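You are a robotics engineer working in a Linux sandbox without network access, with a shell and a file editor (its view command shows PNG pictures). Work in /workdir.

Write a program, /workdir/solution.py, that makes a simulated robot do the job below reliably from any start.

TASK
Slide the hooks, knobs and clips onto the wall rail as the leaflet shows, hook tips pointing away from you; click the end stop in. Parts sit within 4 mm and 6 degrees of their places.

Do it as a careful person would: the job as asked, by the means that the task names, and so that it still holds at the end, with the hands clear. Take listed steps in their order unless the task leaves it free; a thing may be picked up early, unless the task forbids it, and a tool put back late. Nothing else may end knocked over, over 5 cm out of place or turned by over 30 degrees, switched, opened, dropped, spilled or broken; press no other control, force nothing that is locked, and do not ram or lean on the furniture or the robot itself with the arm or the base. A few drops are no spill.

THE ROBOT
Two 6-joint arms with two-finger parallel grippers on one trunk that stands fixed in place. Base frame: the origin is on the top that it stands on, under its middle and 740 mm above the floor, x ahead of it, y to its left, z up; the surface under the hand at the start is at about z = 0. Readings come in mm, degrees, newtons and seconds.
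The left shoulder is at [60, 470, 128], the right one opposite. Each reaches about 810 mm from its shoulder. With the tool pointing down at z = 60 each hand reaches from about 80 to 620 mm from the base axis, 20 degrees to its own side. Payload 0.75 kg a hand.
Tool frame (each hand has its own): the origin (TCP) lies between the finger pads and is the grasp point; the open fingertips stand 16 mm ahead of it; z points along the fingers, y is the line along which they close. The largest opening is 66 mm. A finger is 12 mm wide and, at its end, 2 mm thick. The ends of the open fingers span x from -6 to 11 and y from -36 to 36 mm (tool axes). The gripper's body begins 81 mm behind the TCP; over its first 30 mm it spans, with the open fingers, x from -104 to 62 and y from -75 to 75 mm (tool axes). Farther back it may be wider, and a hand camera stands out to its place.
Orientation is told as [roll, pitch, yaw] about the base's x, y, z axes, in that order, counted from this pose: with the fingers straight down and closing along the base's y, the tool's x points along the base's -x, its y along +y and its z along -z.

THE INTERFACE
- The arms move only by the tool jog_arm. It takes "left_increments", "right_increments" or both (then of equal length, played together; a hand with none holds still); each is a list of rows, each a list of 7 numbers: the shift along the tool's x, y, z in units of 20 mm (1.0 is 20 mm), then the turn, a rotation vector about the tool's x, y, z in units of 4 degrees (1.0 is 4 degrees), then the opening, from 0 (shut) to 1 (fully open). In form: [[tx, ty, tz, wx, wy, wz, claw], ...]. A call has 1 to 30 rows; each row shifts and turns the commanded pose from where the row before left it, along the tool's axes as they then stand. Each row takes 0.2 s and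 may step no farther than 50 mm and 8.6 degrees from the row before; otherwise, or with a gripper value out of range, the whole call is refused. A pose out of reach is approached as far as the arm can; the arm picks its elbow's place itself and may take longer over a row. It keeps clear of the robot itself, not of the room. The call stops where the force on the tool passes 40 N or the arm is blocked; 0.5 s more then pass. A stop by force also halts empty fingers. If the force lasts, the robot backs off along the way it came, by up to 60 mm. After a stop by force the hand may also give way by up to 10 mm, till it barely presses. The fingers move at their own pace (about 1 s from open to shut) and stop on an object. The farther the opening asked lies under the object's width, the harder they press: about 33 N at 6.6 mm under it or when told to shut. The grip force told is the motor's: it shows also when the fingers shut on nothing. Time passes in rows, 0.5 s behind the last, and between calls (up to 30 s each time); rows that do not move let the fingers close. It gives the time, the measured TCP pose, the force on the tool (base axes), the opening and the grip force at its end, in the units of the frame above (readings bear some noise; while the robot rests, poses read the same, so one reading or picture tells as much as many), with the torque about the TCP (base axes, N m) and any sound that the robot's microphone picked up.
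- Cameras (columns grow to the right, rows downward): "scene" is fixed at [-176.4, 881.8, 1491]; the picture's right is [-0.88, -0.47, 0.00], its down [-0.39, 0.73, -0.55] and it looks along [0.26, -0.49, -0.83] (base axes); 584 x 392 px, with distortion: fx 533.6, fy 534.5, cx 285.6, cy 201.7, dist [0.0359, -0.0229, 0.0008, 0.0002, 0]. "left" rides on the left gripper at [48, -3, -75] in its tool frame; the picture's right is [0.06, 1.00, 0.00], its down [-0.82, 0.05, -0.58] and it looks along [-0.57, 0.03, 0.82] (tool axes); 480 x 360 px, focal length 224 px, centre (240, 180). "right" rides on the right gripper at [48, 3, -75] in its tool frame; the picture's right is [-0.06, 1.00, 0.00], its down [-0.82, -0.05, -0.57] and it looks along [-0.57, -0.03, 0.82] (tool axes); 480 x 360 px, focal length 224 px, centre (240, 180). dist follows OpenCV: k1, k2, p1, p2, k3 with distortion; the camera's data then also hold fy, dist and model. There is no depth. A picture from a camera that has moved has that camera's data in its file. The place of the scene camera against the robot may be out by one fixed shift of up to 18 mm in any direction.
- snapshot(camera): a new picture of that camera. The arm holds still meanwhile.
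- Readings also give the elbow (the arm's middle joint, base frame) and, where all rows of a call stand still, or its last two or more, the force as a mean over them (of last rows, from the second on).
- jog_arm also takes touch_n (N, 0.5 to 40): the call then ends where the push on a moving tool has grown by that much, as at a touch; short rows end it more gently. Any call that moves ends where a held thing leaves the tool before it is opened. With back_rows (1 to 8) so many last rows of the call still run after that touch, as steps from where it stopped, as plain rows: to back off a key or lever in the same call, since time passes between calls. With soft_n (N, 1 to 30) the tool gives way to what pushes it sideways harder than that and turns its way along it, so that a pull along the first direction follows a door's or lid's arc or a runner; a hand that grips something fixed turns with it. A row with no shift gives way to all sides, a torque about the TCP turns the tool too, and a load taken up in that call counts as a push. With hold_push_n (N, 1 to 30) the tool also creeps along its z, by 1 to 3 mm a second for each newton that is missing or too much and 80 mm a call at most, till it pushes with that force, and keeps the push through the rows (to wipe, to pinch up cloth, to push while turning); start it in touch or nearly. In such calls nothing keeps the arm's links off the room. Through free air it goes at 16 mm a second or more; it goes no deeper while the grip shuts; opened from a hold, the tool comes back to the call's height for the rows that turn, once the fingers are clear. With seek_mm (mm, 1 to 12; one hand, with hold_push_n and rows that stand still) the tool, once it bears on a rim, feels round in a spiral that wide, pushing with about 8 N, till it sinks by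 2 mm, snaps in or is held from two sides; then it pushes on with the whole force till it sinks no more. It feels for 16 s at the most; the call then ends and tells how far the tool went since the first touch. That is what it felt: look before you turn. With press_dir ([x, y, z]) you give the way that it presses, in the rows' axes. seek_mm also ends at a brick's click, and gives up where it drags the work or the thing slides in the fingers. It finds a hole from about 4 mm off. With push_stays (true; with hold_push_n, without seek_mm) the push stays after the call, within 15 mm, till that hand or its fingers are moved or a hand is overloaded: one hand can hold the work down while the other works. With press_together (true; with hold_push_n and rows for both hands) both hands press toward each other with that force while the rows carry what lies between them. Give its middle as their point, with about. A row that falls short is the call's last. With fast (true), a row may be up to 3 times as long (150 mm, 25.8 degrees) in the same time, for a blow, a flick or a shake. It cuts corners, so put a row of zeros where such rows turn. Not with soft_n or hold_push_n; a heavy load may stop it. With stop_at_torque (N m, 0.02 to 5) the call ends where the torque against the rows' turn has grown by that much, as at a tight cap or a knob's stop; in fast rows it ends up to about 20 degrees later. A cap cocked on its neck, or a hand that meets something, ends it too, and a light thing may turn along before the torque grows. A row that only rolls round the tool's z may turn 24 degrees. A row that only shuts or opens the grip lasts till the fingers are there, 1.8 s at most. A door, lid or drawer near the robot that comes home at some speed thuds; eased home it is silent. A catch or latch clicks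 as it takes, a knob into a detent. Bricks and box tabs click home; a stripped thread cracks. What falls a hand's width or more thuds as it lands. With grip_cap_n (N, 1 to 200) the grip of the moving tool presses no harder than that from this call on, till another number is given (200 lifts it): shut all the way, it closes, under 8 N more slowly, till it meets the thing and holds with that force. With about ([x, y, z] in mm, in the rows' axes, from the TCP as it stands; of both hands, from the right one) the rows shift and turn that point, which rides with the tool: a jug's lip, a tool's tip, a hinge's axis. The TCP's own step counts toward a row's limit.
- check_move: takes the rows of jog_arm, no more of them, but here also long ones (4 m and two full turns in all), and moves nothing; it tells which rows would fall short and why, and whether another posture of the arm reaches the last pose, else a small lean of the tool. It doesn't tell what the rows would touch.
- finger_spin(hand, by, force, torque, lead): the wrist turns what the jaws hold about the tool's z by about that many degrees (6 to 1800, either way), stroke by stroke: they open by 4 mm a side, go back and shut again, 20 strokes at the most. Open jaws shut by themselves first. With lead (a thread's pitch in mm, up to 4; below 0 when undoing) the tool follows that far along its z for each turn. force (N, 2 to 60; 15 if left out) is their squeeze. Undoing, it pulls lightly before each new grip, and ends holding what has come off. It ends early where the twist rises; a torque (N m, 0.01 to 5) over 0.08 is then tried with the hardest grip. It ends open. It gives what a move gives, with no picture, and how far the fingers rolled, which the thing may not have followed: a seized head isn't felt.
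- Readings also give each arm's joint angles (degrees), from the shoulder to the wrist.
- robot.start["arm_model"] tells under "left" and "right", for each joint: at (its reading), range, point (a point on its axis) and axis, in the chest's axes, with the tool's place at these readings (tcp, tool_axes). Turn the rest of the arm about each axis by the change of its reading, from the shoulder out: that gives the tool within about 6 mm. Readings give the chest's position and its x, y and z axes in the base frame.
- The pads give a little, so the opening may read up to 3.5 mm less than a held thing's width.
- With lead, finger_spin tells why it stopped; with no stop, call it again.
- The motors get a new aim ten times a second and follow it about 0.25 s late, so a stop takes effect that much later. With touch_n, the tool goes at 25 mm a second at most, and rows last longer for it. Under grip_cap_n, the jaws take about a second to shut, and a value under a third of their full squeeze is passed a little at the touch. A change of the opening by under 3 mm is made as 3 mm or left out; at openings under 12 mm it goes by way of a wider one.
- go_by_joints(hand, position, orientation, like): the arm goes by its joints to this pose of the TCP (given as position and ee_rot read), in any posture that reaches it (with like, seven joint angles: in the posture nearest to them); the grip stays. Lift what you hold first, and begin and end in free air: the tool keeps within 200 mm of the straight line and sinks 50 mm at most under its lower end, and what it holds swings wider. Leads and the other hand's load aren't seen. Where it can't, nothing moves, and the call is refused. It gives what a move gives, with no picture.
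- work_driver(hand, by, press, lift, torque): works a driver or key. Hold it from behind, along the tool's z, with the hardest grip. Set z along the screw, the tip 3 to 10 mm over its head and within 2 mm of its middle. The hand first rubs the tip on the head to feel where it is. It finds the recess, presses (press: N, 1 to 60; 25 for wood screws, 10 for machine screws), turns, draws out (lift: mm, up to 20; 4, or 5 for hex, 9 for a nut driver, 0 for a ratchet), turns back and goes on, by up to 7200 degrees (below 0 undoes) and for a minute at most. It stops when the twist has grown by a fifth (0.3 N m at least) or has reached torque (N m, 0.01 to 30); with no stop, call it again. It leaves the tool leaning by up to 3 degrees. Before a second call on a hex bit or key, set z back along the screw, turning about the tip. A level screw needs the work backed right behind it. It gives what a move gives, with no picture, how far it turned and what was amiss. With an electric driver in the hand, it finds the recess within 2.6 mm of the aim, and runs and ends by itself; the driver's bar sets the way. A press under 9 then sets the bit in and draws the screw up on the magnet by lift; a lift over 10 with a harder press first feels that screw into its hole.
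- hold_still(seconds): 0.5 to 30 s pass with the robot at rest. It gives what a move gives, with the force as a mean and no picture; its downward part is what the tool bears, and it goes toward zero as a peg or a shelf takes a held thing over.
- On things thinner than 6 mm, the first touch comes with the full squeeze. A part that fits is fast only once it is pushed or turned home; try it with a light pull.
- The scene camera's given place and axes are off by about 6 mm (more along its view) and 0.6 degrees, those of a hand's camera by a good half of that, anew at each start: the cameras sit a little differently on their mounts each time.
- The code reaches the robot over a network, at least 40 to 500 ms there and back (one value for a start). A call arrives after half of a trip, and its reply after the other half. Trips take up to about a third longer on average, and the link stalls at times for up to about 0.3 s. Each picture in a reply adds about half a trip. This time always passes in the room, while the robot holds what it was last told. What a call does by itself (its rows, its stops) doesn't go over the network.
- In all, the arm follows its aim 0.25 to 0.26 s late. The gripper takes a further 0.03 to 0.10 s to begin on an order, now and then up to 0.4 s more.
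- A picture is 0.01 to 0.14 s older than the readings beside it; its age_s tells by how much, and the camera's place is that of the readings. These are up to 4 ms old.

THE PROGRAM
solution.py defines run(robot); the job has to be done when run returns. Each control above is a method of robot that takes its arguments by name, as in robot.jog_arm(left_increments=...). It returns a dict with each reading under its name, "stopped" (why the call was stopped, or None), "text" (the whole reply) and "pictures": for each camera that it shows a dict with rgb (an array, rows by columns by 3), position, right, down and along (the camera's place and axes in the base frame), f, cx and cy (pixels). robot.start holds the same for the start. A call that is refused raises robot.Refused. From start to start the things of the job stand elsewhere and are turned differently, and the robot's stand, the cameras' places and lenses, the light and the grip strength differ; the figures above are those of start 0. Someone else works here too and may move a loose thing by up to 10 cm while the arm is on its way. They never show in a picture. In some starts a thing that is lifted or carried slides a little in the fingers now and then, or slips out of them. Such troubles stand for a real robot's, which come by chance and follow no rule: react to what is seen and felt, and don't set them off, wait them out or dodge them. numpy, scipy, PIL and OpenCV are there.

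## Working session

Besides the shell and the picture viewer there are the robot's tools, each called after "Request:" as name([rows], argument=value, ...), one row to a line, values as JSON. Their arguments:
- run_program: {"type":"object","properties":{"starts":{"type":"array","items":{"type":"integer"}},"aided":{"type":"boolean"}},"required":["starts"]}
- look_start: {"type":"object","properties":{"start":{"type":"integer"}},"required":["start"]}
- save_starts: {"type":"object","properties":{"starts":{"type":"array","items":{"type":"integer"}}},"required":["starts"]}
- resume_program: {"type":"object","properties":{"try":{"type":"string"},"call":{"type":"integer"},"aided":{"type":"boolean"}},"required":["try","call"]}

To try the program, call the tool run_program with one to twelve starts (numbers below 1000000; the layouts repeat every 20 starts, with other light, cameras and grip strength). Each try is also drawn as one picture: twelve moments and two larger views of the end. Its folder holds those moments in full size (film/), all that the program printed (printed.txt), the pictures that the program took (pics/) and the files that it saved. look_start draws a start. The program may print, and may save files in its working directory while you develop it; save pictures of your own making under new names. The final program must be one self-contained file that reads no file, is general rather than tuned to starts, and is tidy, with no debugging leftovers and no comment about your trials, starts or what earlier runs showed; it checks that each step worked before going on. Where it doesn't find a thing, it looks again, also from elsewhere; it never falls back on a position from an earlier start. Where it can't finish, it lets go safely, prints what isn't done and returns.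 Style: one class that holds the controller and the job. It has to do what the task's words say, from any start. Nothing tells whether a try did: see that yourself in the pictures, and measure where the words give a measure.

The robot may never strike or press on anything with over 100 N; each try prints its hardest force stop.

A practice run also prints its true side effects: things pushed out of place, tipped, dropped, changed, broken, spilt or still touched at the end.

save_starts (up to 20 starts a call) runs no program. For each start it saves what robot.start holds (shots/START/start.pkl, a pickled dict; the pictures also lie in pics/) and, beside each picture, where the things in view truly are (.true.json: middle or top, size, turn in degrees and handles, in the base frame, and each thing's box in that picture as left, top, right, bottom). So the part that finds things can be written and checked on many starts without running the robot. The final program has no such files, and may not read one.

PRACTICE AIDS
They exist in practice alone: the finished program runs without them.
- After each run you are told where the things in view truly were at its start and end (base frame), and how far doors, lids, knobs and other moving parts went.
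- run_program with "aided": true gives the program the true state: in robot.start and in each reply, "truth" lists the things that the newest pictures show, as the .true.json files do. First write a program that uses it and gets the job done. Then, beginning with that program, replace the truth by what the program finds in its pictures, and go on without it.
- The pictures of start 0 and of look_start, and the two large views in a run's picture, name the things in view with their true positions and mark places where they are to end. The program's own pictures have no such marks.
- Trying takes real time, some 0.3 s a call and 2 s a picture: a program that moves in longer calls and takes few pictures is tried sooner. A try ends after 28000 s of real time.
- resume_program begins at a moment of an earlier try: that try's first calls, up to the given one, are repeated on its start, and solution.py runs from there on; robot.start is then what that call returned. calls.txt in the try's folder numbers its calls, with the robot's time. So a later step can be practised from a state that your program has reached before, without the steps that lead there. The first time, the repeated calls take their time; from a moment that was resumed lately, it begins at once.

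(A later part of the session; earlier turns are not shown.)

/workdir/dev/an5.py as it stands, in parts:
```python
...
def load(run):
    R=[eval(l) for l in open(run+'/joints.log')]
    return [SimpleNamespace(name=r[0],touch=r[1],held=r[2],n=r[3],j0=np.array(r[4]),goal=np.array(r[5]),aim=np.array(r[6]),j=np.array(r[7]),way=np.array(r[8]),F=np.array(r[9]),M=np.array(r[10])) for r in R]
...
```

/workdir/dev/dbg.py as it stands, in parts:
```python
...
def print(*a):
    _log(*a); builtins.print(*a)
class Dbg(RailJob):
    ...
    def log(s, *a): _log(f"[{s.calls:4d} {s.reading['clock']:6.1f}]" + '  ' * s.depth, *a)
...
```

Request:
run_program(starts=[42,43,44,45,40,41], aided=true)

```text
start 42: the program ran to its end; ended at 1102 s after 697 calls; force stops 0; side effects: none; picture: runs/023_start42/film.png
truly, at the start (base frame, mm): broom clip middle [455.0, 370.0, 48.0], turned -90.0 degrees; sliding hook middle [292.0, -120.0, 47.0], turned -90.0 degrees; sliding knob middle [310.0, 445.0, 43.0], turned -90.0 degrees; sliding hook middle [387.0, -195.0, 47.0], turned -90.0 degrees; broom clip middle [310.0, 370.0, 48.0], turned -90.0 degrees; sliding hook middle [387.0, -120.0, 47.0], turned -90.0 degrees; sliding knob middle [290.0, -195.0, 43.0], turned -90.0 degrees; sliding hook middle [457.0, 445.0, 47.0], turned -90.0 degrees; end stop middle [475.0, -157.0, 30.0], turned -90.0 degrees; wall rail middle [375.0, 125.0, 31.0], turned -90.0 degrees; hook rail jig board middle [375.0, 125.0, 17.0], turned -90.0 degrees; hook rail leaflet middle [640.0, 125.0, 133.0], turned -90.0 degrees
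truly, at the end (base frame, mm): broom clip middle [368.0, 144.0, 53.0], turned -90.0 degrees; sliding hook middle [371.0, 182.0, 52.0], turned -90.0 degrees; sliding knob middle [368.0, 214.0, 48.0], turned -90.0 degrees; sliding hook middle [371.0, 106.0, 52.0], turned -90.0 degrees; broom clip middle [368.0, 284.0, 53.0], turned -90.0 degrees; sliding hook middle [370.0, 246.0, 52.0], turned -90.0 degrees; sliding knob middle [368.0, 74.0, 48.0], turned -90.0 degrees; sliding hook middle [371.0, 42.0, 52.0], turned -90.0 degrees; end stop middle [368.0, 1.0, 31.0], turned -90.0 degrees; folded yellow t-shirt middle [315.0, -422.0, 31.0], turned -89.0 degrees; folded yellow t-shirt middle [325.0, -418.0, 10.0], turned -91.0 degrees; wall rail middle [368.0, 144.0, 31.0], turned -90.0 degrees; hook rail jig board middle [368.0, 144.0, 17.0], turned -90.0 degrees; yellow t-shirt middle [610.0, -416.0, 28.0], its own corners (two of the hem, then the upper outer ends) [[547.0, -398.0, 2.0], [576.0, -485.0, 2.0], [606.0, -512.0, 1.0], [566.0, -333.0, 1.0]], the middle of its top edge [710.0, -437.0, 2.0], 20% lying open; hook rail leaflet middle [640.0, 125.0, 133.0], turned -90.0 degrees
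Trying again: the left arm was stopped: stopped in row 10 (left hand): the held thing left the tool; the commanded pose is now the measured one
Trying again: the clip isn't where it was
Trying again: the hook isn't where it was
Not done, as not at its place: the hook at 208 mm. Still to fit: nothing.

start 43: the program ran to its end; ended at 1108 s after 726 calls; force stops 0; side effects: none; picture: runs/023_start43/film.png
truly, at the start (base frame, mm): broom clip middle [455.0, 270.0, 48.0], turned -90.0 degrees; sliding hook middle [292.0, -220.0, 47.0], turned -90.0 degrees; sliding knob middle [310.0, 345.0, 43.0], turned -90.0 degrees; sliding hook middle [387.0, -295.0, 47.0], turned -90.0 degrees; broom clip middle [310.0, 270.0, 48.0], turned -90.0 degrees; sliding hook middle [387.0, -220.0, 47.0], turned -90.0 degrees; sliding knob middle [290.0, -295.0, 43.0], turned -90.0 degrees; sliding hook middle [457.0, 345.0, 47.0], turned -90.0 degrees; end stop middle [475.0, -257.0, 30.0], turned -90.0 degrees; wall rail middle [375.0, 25.0, 31.0], turned -90.0 degrees; hook rail jig board middle [375.0, 25.0, 17.0], turned -90.0 degrees; hook rail leaflet middle [640.0, 25.0, 133.0], turned -90.0 degrees
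truly, at the end (base frame, mm): broom clip middle [374.0, 166.0, 53.0], turned -90.0 degrees; sliding hook middle [378.0, -76.0, 52.0], turned -90.0 degrees; sliding knob middle [376.0, -44.0, 48.0], turned -90.0 degrees; sliding hook middle [377.0, 128.0, 52.0], turned -90.0 degrees; broom clip middle [375.0, 26.0, 53.0], turned -90.0 degrees; sliding hook middle [378.0, -12.0, 52.0], turned -90.0 degrees; sliding knob middle [375.0, 96.0, 48.0], turned -90.0 degrees; sliding hook middle [377.0, 64.0, 52.0], turned -90.0 degrees; end stop middle [375.0, -118.0, 31.0], turned -90.0 degrees; folded yellow t-shirt middle [315.0, -522.0, 31.0], turned -89.0 degrees; folded yellow t-shirt middle [325.0, -518.0, 10.0], turned -91.0 degrees; yellow t-shirt middle [610.0, -516.0, 28.0], its own corners (two of the hem, then the upper outer ends) [[547.0, -498.0, 2.0], [576.0, -585.0, 2.0], [606.0, -612.0, 1.0], [566.0, -434.0, 1.0]], the middle of its top edge [710.0, -537.0, 2.0], 20% lying open; wall rail middle [375.0, 26.0, 31.0], turned -90.0 degrees; hook rail jig board middle [375.0, 25.0, 17.0], turned -90.0 degrees
Trying again: the hook isn't where it was
Trying again: the clip has slid in the fingers
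Done: all parts are on the rail and the end stop has clicked in.

start 44: the program ran to its end; ended at 1036 s after 670 calls; force stops 0; side effects: none; picture: runs/023_start44/film.png
truly, at the start (base frame, mm): broom clip middle [455.0, 320.0, 48.0], turned -90.0 degrees; sliding hook middle [292.0, -170.0, 47.0], turned -90.0 degrees; sliding knob middle [310.0, 395.0, 43.0], turned -90.0 degrees; sliding hook middle [387.0, -245.0, 47.0], turned -90.0 degrees; broom clip middle [310.0, 320.0, 48.0], turned -90.0 degrees; sliding hook middle [387.0, -170.0, 47.0], turned -90.0 degrees; sliding knob middle [290.0, -245.0, 43.0], turned -90.0 degrees; sliding hook middle [457.0, 395.0, 47.0], turned -90.0 degrees; end stop middle [475.0, -207.0, 30.0], turned -90.0 degrees; wall rail middle [375.0, 75.0, 31.0], turned -90.0 degrees; hook rail jig board middle [375.0, 75.0, 17.0], turned -90.0 degrees; hook rail leaflet middle [640.0, 75.0, 133.0], turned -90.0 degrees
truly, at the end (base frame, mm): broom clip middle [375.0, 76.0, 53.0], turned -90.0 degrees; sliding hook middle [377.0, 114.0, 52.0], turned -90.0 degrees; sliding knob middle [375.0, 146.0, 48.0], turned -90.0 degrees; sliding hook middle [378.0, 38.0, 52.0], turned -90.0 degrees; broom clip middle [374.0, 216.0, 53.0], turned -90.0 degrees; sliding hook middle [377.0, 178.0, 52.0], turned -90.0 degrees; sliding knob middle [376.0, 6.0, 48.0], turned -90.0 degrees; sliding hook middle [378.0, -26.0, 52.0], turned -90.0 degrees; end stop middle [376.0, -68.0, 31.0], turned -90.0 degrees; folded yellow t-shirt middle [315.0, -472.0, 31.0], turned -89.0 degrees; folded yellow t-shirt middle [325.0, -468.0, 10.0], turned -91.0 degrees; wall rail middle [375.0, 76.0, 31.0],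 turned -90.0 degrees; yellow t-shirt middle [610.0, -466.0, 28.0], its own corners (two of the hem, then the upper outer ends) [[547.0, -448.0, 2.0], [576.0, -535.0, 2.0], [606.0, -562.0, 1.0], [566.0, -384.0, 1.0]], the middle of its top edge [710.0, -487.0, 2.0], 20% lying open; hook rail jig board middle [375.0, 75.0, 17.0], turned -90.0 degrees; hook rail leaflet middle [640.0, 75.0, 133.0], turned -90.0 degrees
Done: all parts are on the rail and the end stop has clicked in.

start 45: the program ran to its end; ended at 842 s after 660 calls; force stops 0; side effects: none; picture: runs/023_start45/film.png
truly, at the start (base frame, mm): broom clip middle [455.0, 370.0, 48.0], turned -90.0 degrees; sliding hook middle [292.0, -120.0, 47.0], turned -90.0 degrees; sliding knob middle [310.0, 445.0, 43.0], turned -90.0 degrees; sliding hook middle [387.0, -195.0, 47.0], turned -90.0 degrees; broom clip middle [310.0, 370.0, 48.0], turned -90.0 degrees; sliding hook middle [387.0, -120.0, 47.0], turned -90.0 degrees; sliding knob middle [290.0, -195.0, 43.0], turned -90.0 degrees; sliding hook middle [457.0, 445.0, 47.0], turned -90.0 degrees; end stop middle [475.0, -157.0, 30.0], turned -90.0 degrees; wall rail middle [375.0, 125.0, 31.0], turned -90.0 degrees; hook rail jig board middle [375.0, 125.0, 17.0], turned -90.0 degrees; hook rail leaflet middle [640.0, 125.0, 133.0], turned -90.0 degrees
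truly, at the end (base frame, mm): broom clip middle [374.0, 125.0, 53.0], turned -90.0 degrees; sliding hook middle [377.0, 163.0, 52.0], turned -90.0 degrees; sliding knob middle [374.0, 195.0, 48.0], turned -90.0 degrees; sliding hook middle [377.0, 87.0, 52.0], turned -90.0 degrees; broom clip middle [374.0, 265.0, 53.0], turned -90.0 degrees; sliding hook middle [376.0, 227.0, 52.0], turned -90.0 degrees; sliding knob middle [374.0, 55.0, 48.0], turned -90.0 degrees; sliding hook middle [376.0, 23.0, 52.0], turned -90.0 degrees; end stop middle [375.0, -18.0, 31.0], turned -90.0 degrees; folded yellow t-shirt middle [315.0, -422.0, 31.0], turned -89.0 degrees; folded yellow t-shirt middle [325.0, -418.0, 10.0], turned -91.0 degrees; wall rail middle [375.0, 125.0, 31.0], turned -90.0 degrees; hook rail jig board middle [375.0, 125.0, 17.0], turned -90.0 degrees; yellow t-shirt middle [610.0, -416.0, 28.0], its own corners (two of the hem, then the upper outer ends) [[547.0, -398.0, 2.0], [576.0, -485.0, 2.0], [606.0, -512.0, 1.0], [566.0, -334.0, 1.0]], the middle of its top edge [710.0, -437.0, 2.0], 20% lying open; hook rail leaflet middle [640.0, 125.0, 133.0], turned -90.0 degrees
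Done: all parts are on the rail and the end stop has clicked in.

start 40: the program ran to its end; ended at 848 s after 624 calls; force stops 0; side effects: none; picture: runs/023_start40/film.png
truly, at the start (base frame, mm): broom clip middle [455.0, 320.0, 48.0], turned -90.0 degrees; sliding hook middle [292.0, -170.0, 47.0], turned -90.0 degrees; sliding knob middle [310.0, 395.0, 43.0], turned -90.0 degrees; sliding hook middle [387.0, -245.0, 47.0], turned -90.0 degrees; broom clip middle [310.0, 320.0, 48.0], turned -90.0 degrees; sliding hook middle [387.0, -170.0, 47.0], turned -90.0 degrees; sliding knob middle [290.0, -245.0, 43.0], turned -90.0 degrees; sliding hook middle [457.0, 395.0, 47.0], turned -90.0 degrees; end stop middle [475.0, -207.0, 30.0], turned -90.0 degrees; wall rail middle [375.0, 75.0, 31.0], turned -90.0 degrees; hook rail jig board middle [375.0, 75.0, 17.0], turned -90.0 degrees; hook rail leaflet middle [648.0, 68.0, 133.0], turned -90.0 degrees
truly, at the end (base frame, mm): broom clip middle [375.0, 76.0, 53.0], turned -90.0 degrees; sliding hook middle [377.0, 114.0, 52.0], turned -90.0 degrees; sliding knob middle [375.0, 146.0, 48.0], turned -90.0 degrees; sliding hook middle [377.0, 38.0, 52.0], turned -90.0 degrees; broom clip middle [375.0, 216.0, 53.0], turned -90.0 degrees; sliding hook middle [377.0, 178.0, 52.0], turned -90.0 degrees; sliding knob middle [375.0, 5.0, 48.0], turned -90.0 degrees; sliding hook middle [377.0, -27.0, 52.0], turned -90.0 degrees; end stop middle [375.0, -68.0, 31.0], turned -90.0 degrees; folded yellow t-shirt middle [315.0, -472.0, 31.0], turned -89.0 degrees; folded yellow t-shirt middle [325.0, -468.0, 10.0], turned -91.0 degrees; wall rail middle [375.0, 76.0, 31.0],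 turned -90.0 degrees; yellow t-shirt middle [610.0, -466.0, 28.0], its own corners (two of the hem, then the upper outer ends) [[547.0, -448.0, 2.0], [576.0, -535.0, 2.0], [606.0, -562.0, 1.0], [566.0, -384.0, 1.0]], the middle of its top edge [710.0, -487.0, 2.0], 20% lying open; hook rail jig board middle [375.0, 75.0, 17.0], turned -90.0 degrees
Trying again: the left arm was stopped: stopped in row 9 (left hand): the held thing left the tool; the commanded pose is now the measured one
Trying again: the stop isn't where it was
Done: all parts are on the rail and the end stop has clicked in.

start 41: the program ran to its end; ended at 817 s after 642 calls; force stops 0; side effects: none; picture: runs/023_start41/film.png
truly, at the start (base frame, mm): broom clip middle [455.0, 320.0, 48.0], turned -90.0 degrees; sliding hook middle [292.0, -170.0, 47.0], turned -90.0 degrees; sliding knob middle [310.0, 395.0, 43.0], turned -90.0 degrees; sliding hook middle [387.0, -245.0, 47.0], turned -90.0 degrees; broom clip middle [310.0, 320.0, 48.0], turned -90.0 degrees; sliding hook middle [387.0, -170.0, 47.0], turned -90.0 degrees; sliding knob middle [290.0, -245.0, 43.0], turned -90.0 degrees; sliding hook middle [457.0, 395.0, 47.0], turned -90.0 degrees; end stop middle [475.0, -207.0, 30.0], turned -90.0 degrees; wall rail middle [375.0, 75.0, 31.0], turned -90.0 degrees; hook rail jig board middle [375.0, 75.0, 17.0], turned -90.0 degrees; hook rail leaflet middle [641.0, 128.0, 133.0], turned -90.0 degrees
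truly, at the end (base frame, mm): broom clip middle [374.0, 216.0, 53.0], turned -90.0 degrees; sliding hook middle [377.0, 114.0, 52.0], turned -90.0 degrees; sliding knob middle [375.0, 146.0, 48.0], turned -90.0 degrees; sliding hook middle [378.0, 38.0, 52.0], turned -90.0 degrees; broom clip middle [375.0, 76.0, 53.0], turned -90.0 degrees; sliding hook middle [377.0, 178.0, 52.0], turned -90.0 degrees; sliding knob middle [376.0, 6.0, 48.0], turned -90.0 degrees; sliding hook middle [378.0, -27.0, 52.0], turned -90.0 degrees; end stop middle [376.0, -68.0, 31.0], turned -90.0 degrees; folded yellow t-shirt middle [315.0, -472.0, 31.0], turned -89.0 degrees; folded yellow t-shirt middle [325.0, -468.0, 10.0], turned -91.0 degrees; wall rail middle [375.0, 76.0, 31.0], turned -90.0 degrees; yellow t-shirt middle [610.0, -466.0, 28.0], its own corners (two of the hem, then the upper outer ends) [[547.0, -448.0, 2.0], [576.0, -535.0, 2.0], [606.0, -562.0, 1.0], [566.0, -383.0, 1.0]], the middle of its top edge [710.0, -487.0, 2.0], 20% lying open; hook rail jig board middle [375.0, 75.0, 17.0], turned -90.0 degrees; hook rail leaflet middle [641.0, 128.0, 133.0], turned -90.0 degrees
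Done: all parts are on the rail and the end stop has clicked in.
```

```bash
cd /workdir; python - <<'EOF'
import json,glob
for s in (0,1,20,21):
    for f in glob.glob(f'/workdir/shots/{s}/pics/*scene*.true.json'):
        t=json.load(open(f)); t=t if isinstance(t,list) else t['things']
        print(s,[x.get('centre',x.get('middle')) for x in t if 'leaflet' in x['name']])
EOF
grep -n "SCENARIO\|STAGE\|Trying\|TEXT\|jig board\|register" runs/023_start42/log.txt | cut -c1-170; grep -n "SCENARIO\|STAGE\|Trying\|TEXT\|jig board\|register" runs/023_start4[045]/log.txt | cut -c1-190
```

```text
0 [[648.0, 68.0, 133.0]]
1 [[641.0, 128.0, 133.0]]
20 [[648.0, 68.0, 133.0]]
21 [[641.0, 128.0, 133.0]]
13:[   1    5.7]        TRUE ('hook rail jig board', 375, 125, 17, -90, 0)
19:[   5   17.2]   register right True jig 0.56 [380.3 -35.7  22.1  -0.   -0.   -6.1] [-0.5 -0.3 -0.2  3.7 -1.3 -0.1] [ 1.9  0.6 -4.2 -0.1  0.   0.1]
39:[  19   41.7]   register left True jig 0.60 [377.4 -40.6  22.1  -0.   -0.   -0.2] [-1.8 -0.1  0.1  3.2  0.   2.5] [-0.6  0.2 -2.3  0.1  0.  -0. ]
71:[  41   73.7]     TEXT ['stopped in row 10 (left hand): the held thing left the tool; the commanded pose is now the measured one']
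73:Trying again: the left arm was stopped: stopped in row 10 (left hand): the held thing left the tool; the commanded pose is now the measured one
321:[ 194  309.6] SCENARIO 0 /workdir/runs/023_start42
322:[ 194  309.6] STAGE knob (-48, 225, -10) True
584:[ 361  567.0]        TRUE ('hook rail jig board', 374, 127, 17, -90, 0)
598:[ 363  570.1]        TRUE ('hook rail jig board', 369, 142, 17, -90, 0)
613:[ 365  573.1]        TRUE ('hook rail jig board', 368, 144, 17, -90, 0)
634:Trying again: the clip isn't where it was
942:Trying again: the hook isn't where it was
1129:[ 683 1072.4]     TEXT ['heard: snap']
runs/023_start40/log.txt:13:[   1    3.8]        TRUE ('hook rail jig board', 375, 75, 17, -90, 0)
runs/023_start40/log.txt:19:[   5   14.6]   register right True jig 0.47 [373.3 -84.9  21.1  -0.   -0.    0.7] [-0.3 -0.2 -0.2  3.5 -0.8  0.5] [ 0.1  2.4 -3.8 -0.1  0.  -0.2]
runs/023_start40/log.txt:39:[  19   35.2]   register left True jig 0.59 [377.6 -90.1  21.8  -0.   -0.    0. ] [-1.  -0.2  0.1  0.8  0.4  0.9] [ 2.8 -1.5 -0.1  0.1  0.1  0. ]
runs/023_start40/log.txt:432:[ 263  362.5] SCENARIO 4 /workdir/runs/023_start40
runs/023_start40/log.txt:433:[ 263  362.5] STAGE shove
runs/023_start40/log.txt:436:[ 264  365.8] STAGE FAILED a place is out of the right arm's reach
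runs/023_start40/log.txt:558:[ 342  465.8]     TEXT ['stopped in row 9 (left hand): the held thing left the tool; the commanded pose is now the measured one']
runs/023_start40/log.txt:560:Trying again: the left arm was stopped: stopped in row 9 (left hand): the held thing left the tool; the commanded pose is now the measured one
runs/023_start40/log.txt:934:Trying again: the stop isn't where it was
runs/023_start40/log.txt:980:[ 610  821.6]     TEXT ['heard: snap']
runs/023_start44/log.txt:13:[   1    4.9]        TRUE ('hook rail jig board', 375, 75, 17, -90, 0)
runs/023_start44/log.txt:19:[   5   16.4]   register right True jig 0.54 [378.6 -93.5  21.1  -0.    0.    1.7] [-0.  -0.1 -0.1 -0.3 -0.5  0.4] [ 2.7 -1.8 -1.8  0.   0.   0.1]
runs/023_start44/log.txt:39:[  19   39.8]   register left True jig 0.70 [375.8 -92.1  21.6  -0.    0.    0.2] [ 0.3 -0.  -0.1 -1.3  0.3 -2.3] [ 2.3  2.3  3.5 -0.1  0.1 -0.1]
runs/023_start44/log.txt:807:[ 513  784.8] SCENARIO 2 /workdir/runs/023_start44
runs/023_start44/log.txt:814:[ 517  794.1]   register right True jig 0.75 [377.1 -91.   19.8  -0.    0.    0.2] [ 0.3  0.  -0.1 -0.3 -0.7  2.2] [ 3.  -1.9 -1.8 -0.  -0.1  0.1]
runs/023_start44/log.txt:829:[ 530  814.3]   register left True jig 0.80 [376.8 -92.5  20.2  -0.    0.    0. ] [ 0.2  0.1  0.1 -1.2 -0.4 -2.8] [ 1.6  1.7  3.6 -0.5  0.5 -0.2]
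runs/023_start44/log.txt:942:[ 605  931.3]   register right True jig 0.74 [377.6 -91.5  19.4  -0.    0.    0.2] [ 0.3 -0.  -0.  -0.3 -0.7  2.2] [ 3.  -1.9 -1.8 -0.  -0.1  0.1]
runs/023_start44/log.txt:957:[ 618  951.5]   register left True jig 0.78 [376.9 -92.5  20.2  -0.    0.    0.1] [ 0.2  0.1  0.1 -1.2 -0.4 -2.8] [ 1.6  1.7  3.6 -0.5  0.5 -0.2]
runs/023_start44/log.txt:1016:[ 656 1007.5]     TEXT ['heard: snap']
runs/023_start45/log.txt:13:[   1    5.6]        TRUE ('hook rail jig board', 375, 125, 17, -90, 0)
runs/023_start45/log.txt:19:[   5   16.3]   register right True jig 0.57 [374.5 -47.8  18.5   0.    0.   -0.3] [ 0.2  0.   0.1 -2.5  1.3 -0.3] [-1.7  1.6  6.2  0.  -0.  -0.2]
runs/023_start45/log.txt:39:[  19   35.9]   register left True jig 0.63 [372.3 -46.7  20.4  -0.   -0.   -0.3] [ 0.1  0.1 -0.   0.3  0.2 -0.8] [ 3.7 -0.1 -1.4 -0.   0.1 -0.3]
runs/023_start45/log.txt:649:[ 411  522.9] SCENARIO 3 /workdir/runs/023_start45
runs/023_start45/log.txt:656:[ 415  530.3]   register right True jig 0.76 [370.6 -43.5  19.6   0.   -0.   -0.2] [ 0.7  0.1 -0.2 -2.5  1.5  0. ] [-1.8  1.7  6.2  0.1  0.  -0.2]
runs/023_start45/log.txt:671:[ 428  547.0]   register left True jig 0.74 [371.3 -45.5  20.1  -0.   -0.   -0.2] [-0.1  0.   0.3  0.5  0.1 -1. ] [ 3.5 -0.3 -1.3 -0.1  0.2 -0.5]
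runs/023_start45/log.txt:928:[ 599  759.8]   register right True jig 0.76 [369.2 -44.6  19.2  -0.   -0.   -0.1] [ 0.8  0.1 -0.1 -2.5  1.5  0.1] [-1.8  1.7  6.2  0.1  0.  -0.2]
runs/023_start45/log.txt:943:[ 612  776.9]   register left True jig 0.76 [370.5 -45.6  19.8  -0.   -0.   -0.2] [-0.   0.   0.3  0.5  0.  -1. ] [ 3.5 -0.3 -1.3 -0.1  0.2 -0.5]
runs/023_start45/log.txt:996:[ 646  817.5]     TEXT ['heard: snap']
```

```bash
cd /workdir; sed -n '560,640p' runs/023_start42/log.txt | grep -v "TRUE ('\(end\|sliding k\|hook rail l\|wall\)" | cut -c1-235
```

```text
[ 348  546.8]     LOOK 136 left 0.11s shift [-0.3  0.   1.3 -0.  -0.2  0. ] jig 0.66 rail 1.00/129 [-1.1  0.3 -0.2] J [-8.4 20.6  5.2] fing 1.00 | hook 1.00/1.00 [-0.9 60.2 -0.2]
[ 349  549.2]     move left [-0.9 60.2 16. ] err [-0.3 -1.7 -0.8] [-0.2 -0.1  0.2] F [0.5, -0.7, 1.7] lag [ 0.  -1.   0.5 -0.2 -0.3  0.1]
[ 350  549.2]     LOOK 137 left 0.11s shift [-0.3  0.3  0.5 -0.  -0.  -0. ] jig 0.69 rail 0.99/129 [-1.2  0.3 -0.2] J [-8.3 20.4  5.2] fing 0.88 | hook 0.90/1.00 [-1.  60.2 -0.2]
[ 351  551.5]      nudge [-1.  60.2 11. ] err [-1.   2.1 -5.8] [ 0.  -0.5  0.2] F [2.9, -4.6, -1.6]
[ 352  553.0]      nudge [-1.  60.2 11. ] err [1.6 0.2 2.8] [ 0.3 -0.1  0.2] F [-0.7, 0.2, -1.9]
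[ 353  554.7]      nudge [-1.  60.2 11. ] err [ 0.7 -0.4  3.2] [0.2 0.  0.3] F [-1.0, 0.8, -0.1]
[ 354  556.3]      nudge [-1.  60.2 11. ] err [ 0.5 -0.9  2.9] [0.3 0.  0.3] F [-1.6, 3.2, -0.8]
[ 355  558.0]      nudge [-1.  60.2 11. ] err [-0.9  1.  -2.4] [-0.3 -0.7  0.4] F [-1.5, 2.5, -0.2]
[ 356  559.6]      nudge [-1.  60.2 11. ] err [-0.3  0.2 -1. ] [-0.1 -0.7  0.4] F [-2.2, 4.3, -0.4]
[ 358  561.0]     LOOK 138 left 0.10s shift [-0.  -0.1  0.1  0.   0.  -0.1] jig 0.70 rail 0.97/128 [-1.2  0.3 -0.3] J [-8.3 20.4  5.2] fing 0.00
[ 358  561.0]          held hook 0.69 rail-rel [ 0.  59.5  4.   0.   0.  -0. ] tips in part [-0.1 -0.5  5.9] op 29.2
[ 358  561.0]   SLIDE left 208.0
[ 359  564.0]     move left [-1.5 94.9  7. ] err [ 0.1 -2.7  3.5] [ 0.4  0.9 -0. ] F [4.6, -5.8, 2.5] lag [ 0.  -0.8  0.1  0.2 -0.3  0.2]
[ 360  564.0]     LOOK 139 left 0.11s shift [-0.1 -0.2  0.3 -0.1 -0.1 -0.1] jig 0.61 rail 0.98/100 [-1.2  0.3 -0.2] J [-8.3 20.3  5.2] fing 0.00
[ 360  564.0]          held hook 0.68 rail-rel [ 0.  92.5  4.  -0.  -0.  -0. ] tips in part [-0.4 -0.5  6.1] op 29.2
[ 361  567.0]        TRUE ('broom clip', 454, 372, 48, -90, 0)
[ 361  567.0]        TRUE ('sliding hook', 375, 74, 53, -89, 0)
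[ 361  567.0]        TRUE ('sliding hook', 386, -193, 47, -90, 0)
[ 361  567.0]        TRUE ('broom clip', 373, 268, 53, -90, 0)
[ 361  567.0]        TRUE ('sliding hook', 376, 230, 52, -90, 0)
[ 361  567.0]        TRUE ('sliding hook', 456, 447, 47, -90, 0)
[ 361  567.0]        TRUE ('hook rail jig board', 374, 127, 17, -90, 0)
[ 361  567.0]     move left [ -1.4 128.    7. ] err [-0.8  0.1 -1. ] [ 0.   0.2 -0.3] F [2.6, -2.9, -0.7] lag [ 0.  -0.7  0.   0.1 -0.2  0.2]
[ 362  567.0]     LOOK 140 left 0.12s shift [ 1.8 -1.3 -0.   0.1  0.1 -0.1] jig 0.65 rail 0.86/90 [-1.   0.3 -0.2] J [-8.4 20.7  5.2] fing 0.00
[ 362  567.0]          held hook 0.06 rail-rel [  0.  126.7   4.    0.    0.    0. ] tips in part [-0.3 -0.7  2. ] op 29.3
[ 363  570.1]        TRUE ('broom clip', 450, 386, 48, -90, 0)
[ 363  570.1]        TRUE ('sliding hook', 371, 104, 53, -89, 1)
[ 363  570.1]        TRUE ('sliding hook', 380, -179, 47, -90, 0)
[ 363  570.1]        TRUE ('broom clip', 369, 282, 53, -90, 0)
[ 363  570.1]        TRUE ('sliding hook', 371, 244, 53, -90, 0)
[ 363  570.1]        TRUE ('sliding hook', 453, 461, 47, -90, 0)
[ 363  570.1]        TRUE ('hook rail jig board', 369, 142, 17, -90, 0)
[ 363  570.1]     move left [ -1.2 162.1   7. ] err [-4.6 -5.9 -0.1] [ 0.1  1.1 -0.2] F [4.8, -11.5, 0.0] lag [ 0.  -0.7  0.   0.1 -0.2  0.2]
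[ 364  570.1]     LOOK 141 left 0.13s shift [-0.2 -4.6  0.3  0.1  0.  -0.1] jig 0.15 rail 0.61/98 [-1.5  0.3 -0.2] J [-9.1 21.   5.2] fing 0.00
[ 364  570.1]          held hook 0.10 rail-rel [  0. 157.   4.  -0.   0.  -0.] tips in part [-0.3 -1.   2.6] op 29.3
[ 365  573.1]        TRUE ('broom clip', 449, 388, 48, -90, 0)
[ 365  573.1]        TRUE ('sliding hook', 370, 138, 54, -90, 0)
[ 365  573.1]        TRUE ('sliding hook', 379, -176, 47, -90, 0)
[ 365  573.1]        TRUE ('broom clip', 368, 284, 53, -90, 0)
[ 365  573.1]        TRUE ('sliding hook', 370, 246, 53, -90, 0)
[ 365  573.1]        TRUE ('sliding hook', 452, 463, 47, -90, 0)
[ 365  573.1]        TRUE ('hook rail jig board', 368, 144, 17, -90, 0)
[ 365  573.1]     move left [ -1.5 192.5   7. ] err [-0.1 -2.   0.4] [0.3 0.6 0. ] F [2.5, -3.0, 0.1] lag [ 0.  -0.7 -0.   0.1 -0.2  0.2]
[ 366  573.1]     LOOK 142 left 0.14s shift [ 0.3 -0.5  0.7  0.1  0.   0.1] jig 0.13 rail 0.54/90 [-1.4  0.3 -0.2] J [-9.8 21.2  5.3] fing 0.00 | knob 0.24/0.76 [ -0.5 239.9  -0.2]
[ 366  573.1]          held hook 0.05 rail-rel [  0.  191.4   4.   -0.    0.   -0. ] tips in part [-0.4 -1.5  2.6] op 29.3
[ 367  575.6]        TRUE ('sliding hook', 370, 149, 54, -89, 0)
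[ 367  575.6]     move left [ -1.5 200.5   7. ] err [-0.1  0.2  0.1] [ 0.3  0.2 -0.4] F [4.7, -4.3, 0.8] lag [ 0.  -0.7 -0.   0.1 -0.2  0.2]
[ 368  575.6]     LOOK 143 left 0.14s shift [ 2.5 -0.1  1.  -0.4  0.5 -0.2] jig 0.21 rail 0.54/87 [-1.7  0.3 -0.2] J [-10.5  22.3   5.3] fing 0.00 | knob 0.08/0.68 [ -1.1 239.   -0.2]
[ 368  575.6]          held hook 0.05 rail-rel [  0.  199.3   4.    0.   -0.   -0. ] tips in part [-0.5 -1.6  2.1] op 29.3
[ 369  578.5]        TRUE ('sliding hook', 369, 160, 54, -90, 1)
[ 369  578.5]     move left [ -1.9 210.    7. ] err [ 0.5 -0.7 -0.5] [ 0.3  0.5 -0.2] F [2.4, -2.1, -0.2] lag [ 0.  -0.7 -0.   0.1 -0.2  0.2]
[ 370  578.5]     LOOK 144 left 0.17s shift [ 1.5  0.2  0.   0.  -0.1 -0.1] jig 0.24 rail 0.57/83 [-1.7  0.3 -0.2] J [-11.   23.4   5.3] fing 0.00 | knob 0.09/0.54 [ -0.9 239.   -0.2]
[ 370  578.5]          held hook 0.07 rail-rel [ -0.  209.4   4.    0.    0.    0. ] tips in part [-0.6 -1.9  2.4] op 29.3
[ 370  578.5]     RELEASE left
[ 372  582.2]          TRUE ('sliding hook', 370, 160, 52, -90, 0)
[ 373  584.7]     move left [ -1.  207.3  76. ] err [-1.2  0.1  1.4] [ 0.1  0.4 -0.1] F [0.7, 0.3, -1.8] lag [ 0.  -0.2 -0.5 -0.1  0.2  0.2]
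[ 374  584.7]     LOOK 145 left 0.37s shift [ 2.8  0.1 -0.3  0.2  0.1  0.3] jig 0.35 rail 0.49/89 [-2.   0.3 -0.3] J [-11.6  25.2   5.4] fing 1.00 | hook 0.24/1.00 [ -1.  209.2  -0.3] | knob 0.54/0.93 [ -0.8 239.   -0.3]
[ 374  584.7] ADVANCE hook
[ 374  584.7] ADVANCE clip
[ 374  584.7]   PICK left clip [ 78.9 417.   -3.1] tips [0. 0. 5.] z axis [  -0.   -0. -100.] y axis [-1.  0.  0.] clearance 47.9
[ 375  589.0]     move left [ 78.9 417.   81. ] err [ 0.8  0.2 -1.3] [-0.   0.4 -0.3] F [-3.1, 0.0, 0.2] lag [ 0.3 -0.7 -0.3 -0.4  0.3  0.2]
[ 376  589.0]     LOOK 146 left 0.21s shift [-2.8  0.2 -1.1  0.5 -0.3 -0.2] jig 0.58 rail 0.00/0 [-2.   0.3 -0.3] J [-11.9  25.4   5.4] fing 0.95 | clip 0.93/1.00 [ 80.4 427.7  -0.1]
Trying again: the clip isn't where it was
[ 376  589.0] LET_GO left
[ 376  589.0] LET_GO right
[ 376  589.0] ADVANCE clip
[ 376  589.0]   PICK left clip [ 80.4 427.7  -0.1] tips [0. 0. 5.] z axis [  -0.   -0. -100.] y axis [-1.  0.  0.] clearance 48.9
[ 377  592.1]     move left [ 80.4 427.7  81. ] err [-1.   0.2 -0.5] [-0.2  0.1  0.4] F [-2.9, 0.8, -1.4] lag [ 0.4 -0.7 -0.4 -0.6  0.2  0.7]
[ 378  592.1]     LOOK 147 left 0.17s shift [ 0.3 -0.3 -0.7 -0.1  0.2 -0. ] jig 0.57 rail 0.00/0 [-2.   0.3 -0.3] J [-12.   25.4   5.5] fing 0.98 | clip 0.93/1.00 [ 80.3 427.6  -0.7]
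```

```bash
cd /workdir; sed -n '62,84p' runs/023_start42/log.txt | grep -v LOOK| cut -c1-170; sed -n '550,572p' runs/023_start40/log.txt | grep -v LOOK | cut -c1-170
```

```text
[  36   66.5]      nudge [-65.2 415.4   5. ] err [-0.1 -0.4 -0.7] [ 0.2  0.  -0.6] F [0.3, -1.0, 1.5]
[  38   67.9]          held clip 0.72 rail-rel [-65.6 415.   -0.    0.1  -0.    0.3] tips in part [-0.  -0.2  3.4] op 29.3
[  38   67.9]   CARRY left 
[  39   70.4]        TRUE ('broom clip', 309, 370, 72, -90, 1)
[  39   70.4]     move left [-65.7 415.   23.4] err [ 0.  -0.2  3.6] [ 0.4  0.2 -0. ] F [0.6, -0.3, -3.0] lag [-0.1  0.4 -0.3 -0.2 -0.3 -0. ]
[  40   70.4]          held clip 0.75 rail-rel [-65.5 414.6  23.5  -0.3  -0.3   0.5] tips in part [-0.  -0.2  3.4] op 29.3
[  41   73.7]     TEXT ['stopped in row 10 (left hand): the held thing left the tool; the commanded pose is now the measured one']
[  41   73.7]        TRUE ('broom clip', 292, 264, 48, -98, 0)
Trying again: the left arm was stopped: stopped in row 10 (left hand): the held thing left the tool; the commanded pose is now the measured one
[  41   73.7] LET_GO left
[  41   73.7]   RELEASE left
[  44   79.5]   move left [-84.5 252.5  76. ] err [ 0.3  0.2 -1.6] [0.2 0.2 0.2] F [0.4, 0.8, -1.8] lag [ 0.1 -0.  -0.5 -0.1  0.5  0.4]
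[  45   79.5]        LOST clip [-84.2 252.7   0.   -0.    0.    0.6] 0.03/1.00
[  45   79.5]        NEW clip [-83.  308.9  -0.    0.   -0.   -8. ] 0.98/1.00
[  45   79.5] LET_GO right
[  45   79.5] ADVANCE clip
[  45   79.5]   PICK left clip [-83.  308.9  -8. ] tips [0. 0. 5.] z axis [  -0.   -0. -100.] y axis [-1.  0.  0.] clearance 20.7
[  46   83.5]     move left [-83.  308.9  81. ] err [-1.2 -0.5  0.5] [-0.3 -0.  -0.5] F [1.8, -1.2, -0.3] lag [ 0.  -0.  -0.2 -0.2 -0.1 -0.2]
[ 337  460.8]     move left [-52.1 378.8  23.7] err [-1.  -0.3  3.4] [ 0.5  0.4 -0. ] F [2.6, -1.7, -0.9] lag [-0.   0.2 -0.2 -0.1 -0.1  0.2]
[ 338  460.8]          held clip 0.59 rail-rel [-53.7 378.6  19.8   0.   -0.2  -0. ] tips in part [-0.1 -0.2  7.3] op 29.1
[ 339  460.8]        FIND_IN_HAND True 0.71 [-53.8 378.7  19.5  -0.1  -0.2  -0. ] [-0.1 -0.3  7.6]
[ 340  463.1]        TRUE ('broom clip', 313, 277, 68, -90, 0)
[ 340  463.1]     move left [-62.6 369.3  27.6] err [0.3 2.2 0.2] [-0.1 -0.2  0. ] F [2.2, -1.8, -1.0] lag [ 0.3  0.2 -0.2  0.  -0.3  0.4]
[ 341  463.1]          held clip 0.72 rail-rel [-62.  371.4  20.    0.    0.2   0. ] tips in part [-0.1 -0.3  7.8] op 29.1
[ 342  465.8]     TEXT ['stopped in row 9 (left hand): the held thing left the tool; the commanded pose is now the measured one']
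[ 342  465.8]        TRUE ('broom clip', 300, 199, 48, -93, 0)
Trying again: the left arm was stopped: stopped in row 9 (left hand): the held thing left the tool; the commanded pose is now the measured one
[ 342  465.8] LET_GO left
[ 342  465.8]   RELEASE left
[ 345  471.0]   move left [-82.6 237.6  76. ] err [-0.3  0.7  1.8] [0.2 0.1 0.1] F [0.3, 0.1, -1.5] lag [ 0.1 -0.1 -0.1  0.1 -0.3  0.3]
[ 346  471.0]        LOST clip [-82.5 237.8  -0.    0.   -0.    0.3] 0.00/1.00
[ 346  471.0]        NEW clip [-75.5 293.7  -0.    0.    0.   -3. ] 0.97/1.00
[ 346  471.0] LET_GO right
[ 346  471.0] ADVANCE clip
[ 346  471.0]   PICK left clip [-75.5 293.7  -3. ] tips [0. 0. 5.] z axis [  -0.   -0. -100.] y axis [-1.  0.  0.] clearance 11.5
[ 347  473.8]     move left [-75.5 293.7  81. ] err [-0.5 -0.   1.6] [ 0.2  0.4 -0.4] F [3.0, -2.0, 0.0] lag [ 0.1  0.2 -0.2 -0.  -0.1  0. ]
[ 349  476.0]     move left [-75.5 294.   59.9] err [-0.6  0.3 -4. ] [-0.3 -0.3  0.2] F [0.0, 0.2, 0.8] lag [ 0.  -0.3 -0.4  0.   0.2  0.1]
```

```bash
cd /workdir; python - <<'EOF'
import re,glob,numpy as np
M=[];A=[]
for d in glob.glob('runs/019_*')+glob.glob('runs/02[0-3]_*'):
    if d.endswith('022_start39'): continue
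    L=open(d+'/log.txt').read().split('\n'); ins=False
    for i,l in enumerate(L):
        if 'SLIDE' in l: ins=True; arm=l.split('SLIDE')[1].split()[0]
        if 'RELEASE' in l and ins:
            ins=False
            for k in L[i:i+8]:
                if 'LOOK' in k:
                    c=[(abs(float(m[3].split()[1])-y),float(m[2]),m[1]) for m in re.finditer(r'\| (\w+) ([\d.]+)/[\d.]+ \[([^\]]*)\]',k)]
                    if c: A.append((min(c)[1],min(c)[2],d[5:],k[1:5]))
                    break
        m=re.search(r'held (\w+) ([\d.]+) rail-rel \[([^\]]*)\] tips in part \[([^\]]*)',l)
        if m and ins: y=float(m[3].split()[1]); M.append((float(m[2]),m[1],arm,d[5:],l[1:5],float(m[4].split()[2]),y))
M.sort(); print(len(M),np.percentile([m[0] for m in M],[1,5,25,50])); print(*M[:16],sep='\n')
A.sort(); print(len(A),np.percentile([m[0] for m in A],[1,5,25,50])); print(*A[:10],sep='\n')
for a in ('left','right'): print(a,np.percentile([m[5] for m in M if m[2]==a],[0,1,5,25,50,75,95,100]))
EOF
```

```text
1429 [0.4328 0.51   0.61   0.69  ]
(0.05, 'hook', 'left', '023_start42', ' 366', 2.6, 191.4)
(0.05, 'hook', 'left', '023_start42', ' 368', 2.1, 199.3)
(0.06, 'hook', 'left', '023_start42', ' 362', 2.0, 126.7)
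(0.07, 'hook', 'left', '023_start42', ' 370', 2.4, 209.4)
(0.1, 'hook', 'left', '023_start42', ' 364', 2.6, 157.0)
(0.41, 'hook', 'left', '021_start28', ' 381', 9.4, 200.5)
(0.42, 'hook', 'left', '020_start23', ' 360', 6.6, 195.4)
(0.42, 'hook', 'left', '021_start28', ' 377', 8.3, 158.3)
(0.42, 'knob', 'left', '019_start19', ' 255', 6.3, 232.5)
(0.43, 'clip', 'left', '019_start20', ' 107', 8.2, 213.8)
(0.43, 'clip', 'left', '019_start20', ' 109', 7.8, 250.4)
(0.43, 'clip', 'left', '021_start32', ' 126', 7.8, 257.4)
(0.43, 'hook', 'left', '020_start22', ' 211', 8.0, 272.7)
(0.43, 'hook', 'left', '020_start26', ' 170', 9.5, 158.1)
(0.43, 'hook', 'left', '021_start28', ' 209', 6.6, 272.5)
(0.44, 'clip', 'left', '019_start16', ' 109', 7.2, 249.9)
496 [0.6095 0.7475 0.88   0.94  ]
(0.24, 'hook', '023_start42', ' 374')
(0.52, 'clip', '020_start22', ' 441')
(0.53, 'clip', '020_start22', ' 151')
(0.58, 'clip', '020_start26', '  89')
(0.6, 'clip', '020_start23', ' 438')
(0.61, 'clip', '020_start15', ' 445')
(0.62, 'clip', '020_start10', ' 109')
(0.64, 'hook', '020_start10', ' 329')
(0.64, 'knob', '021_start33', ' 255')
(0.66, 'clip', '021_start30', ' 461')
left [ 2.     4.708  5.5    6.6    7.5    8.2    9.3   10.8  ]
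right [1.9   2.446 3.115 3.9   4.6   5.2   6.3   9.2  ]
```

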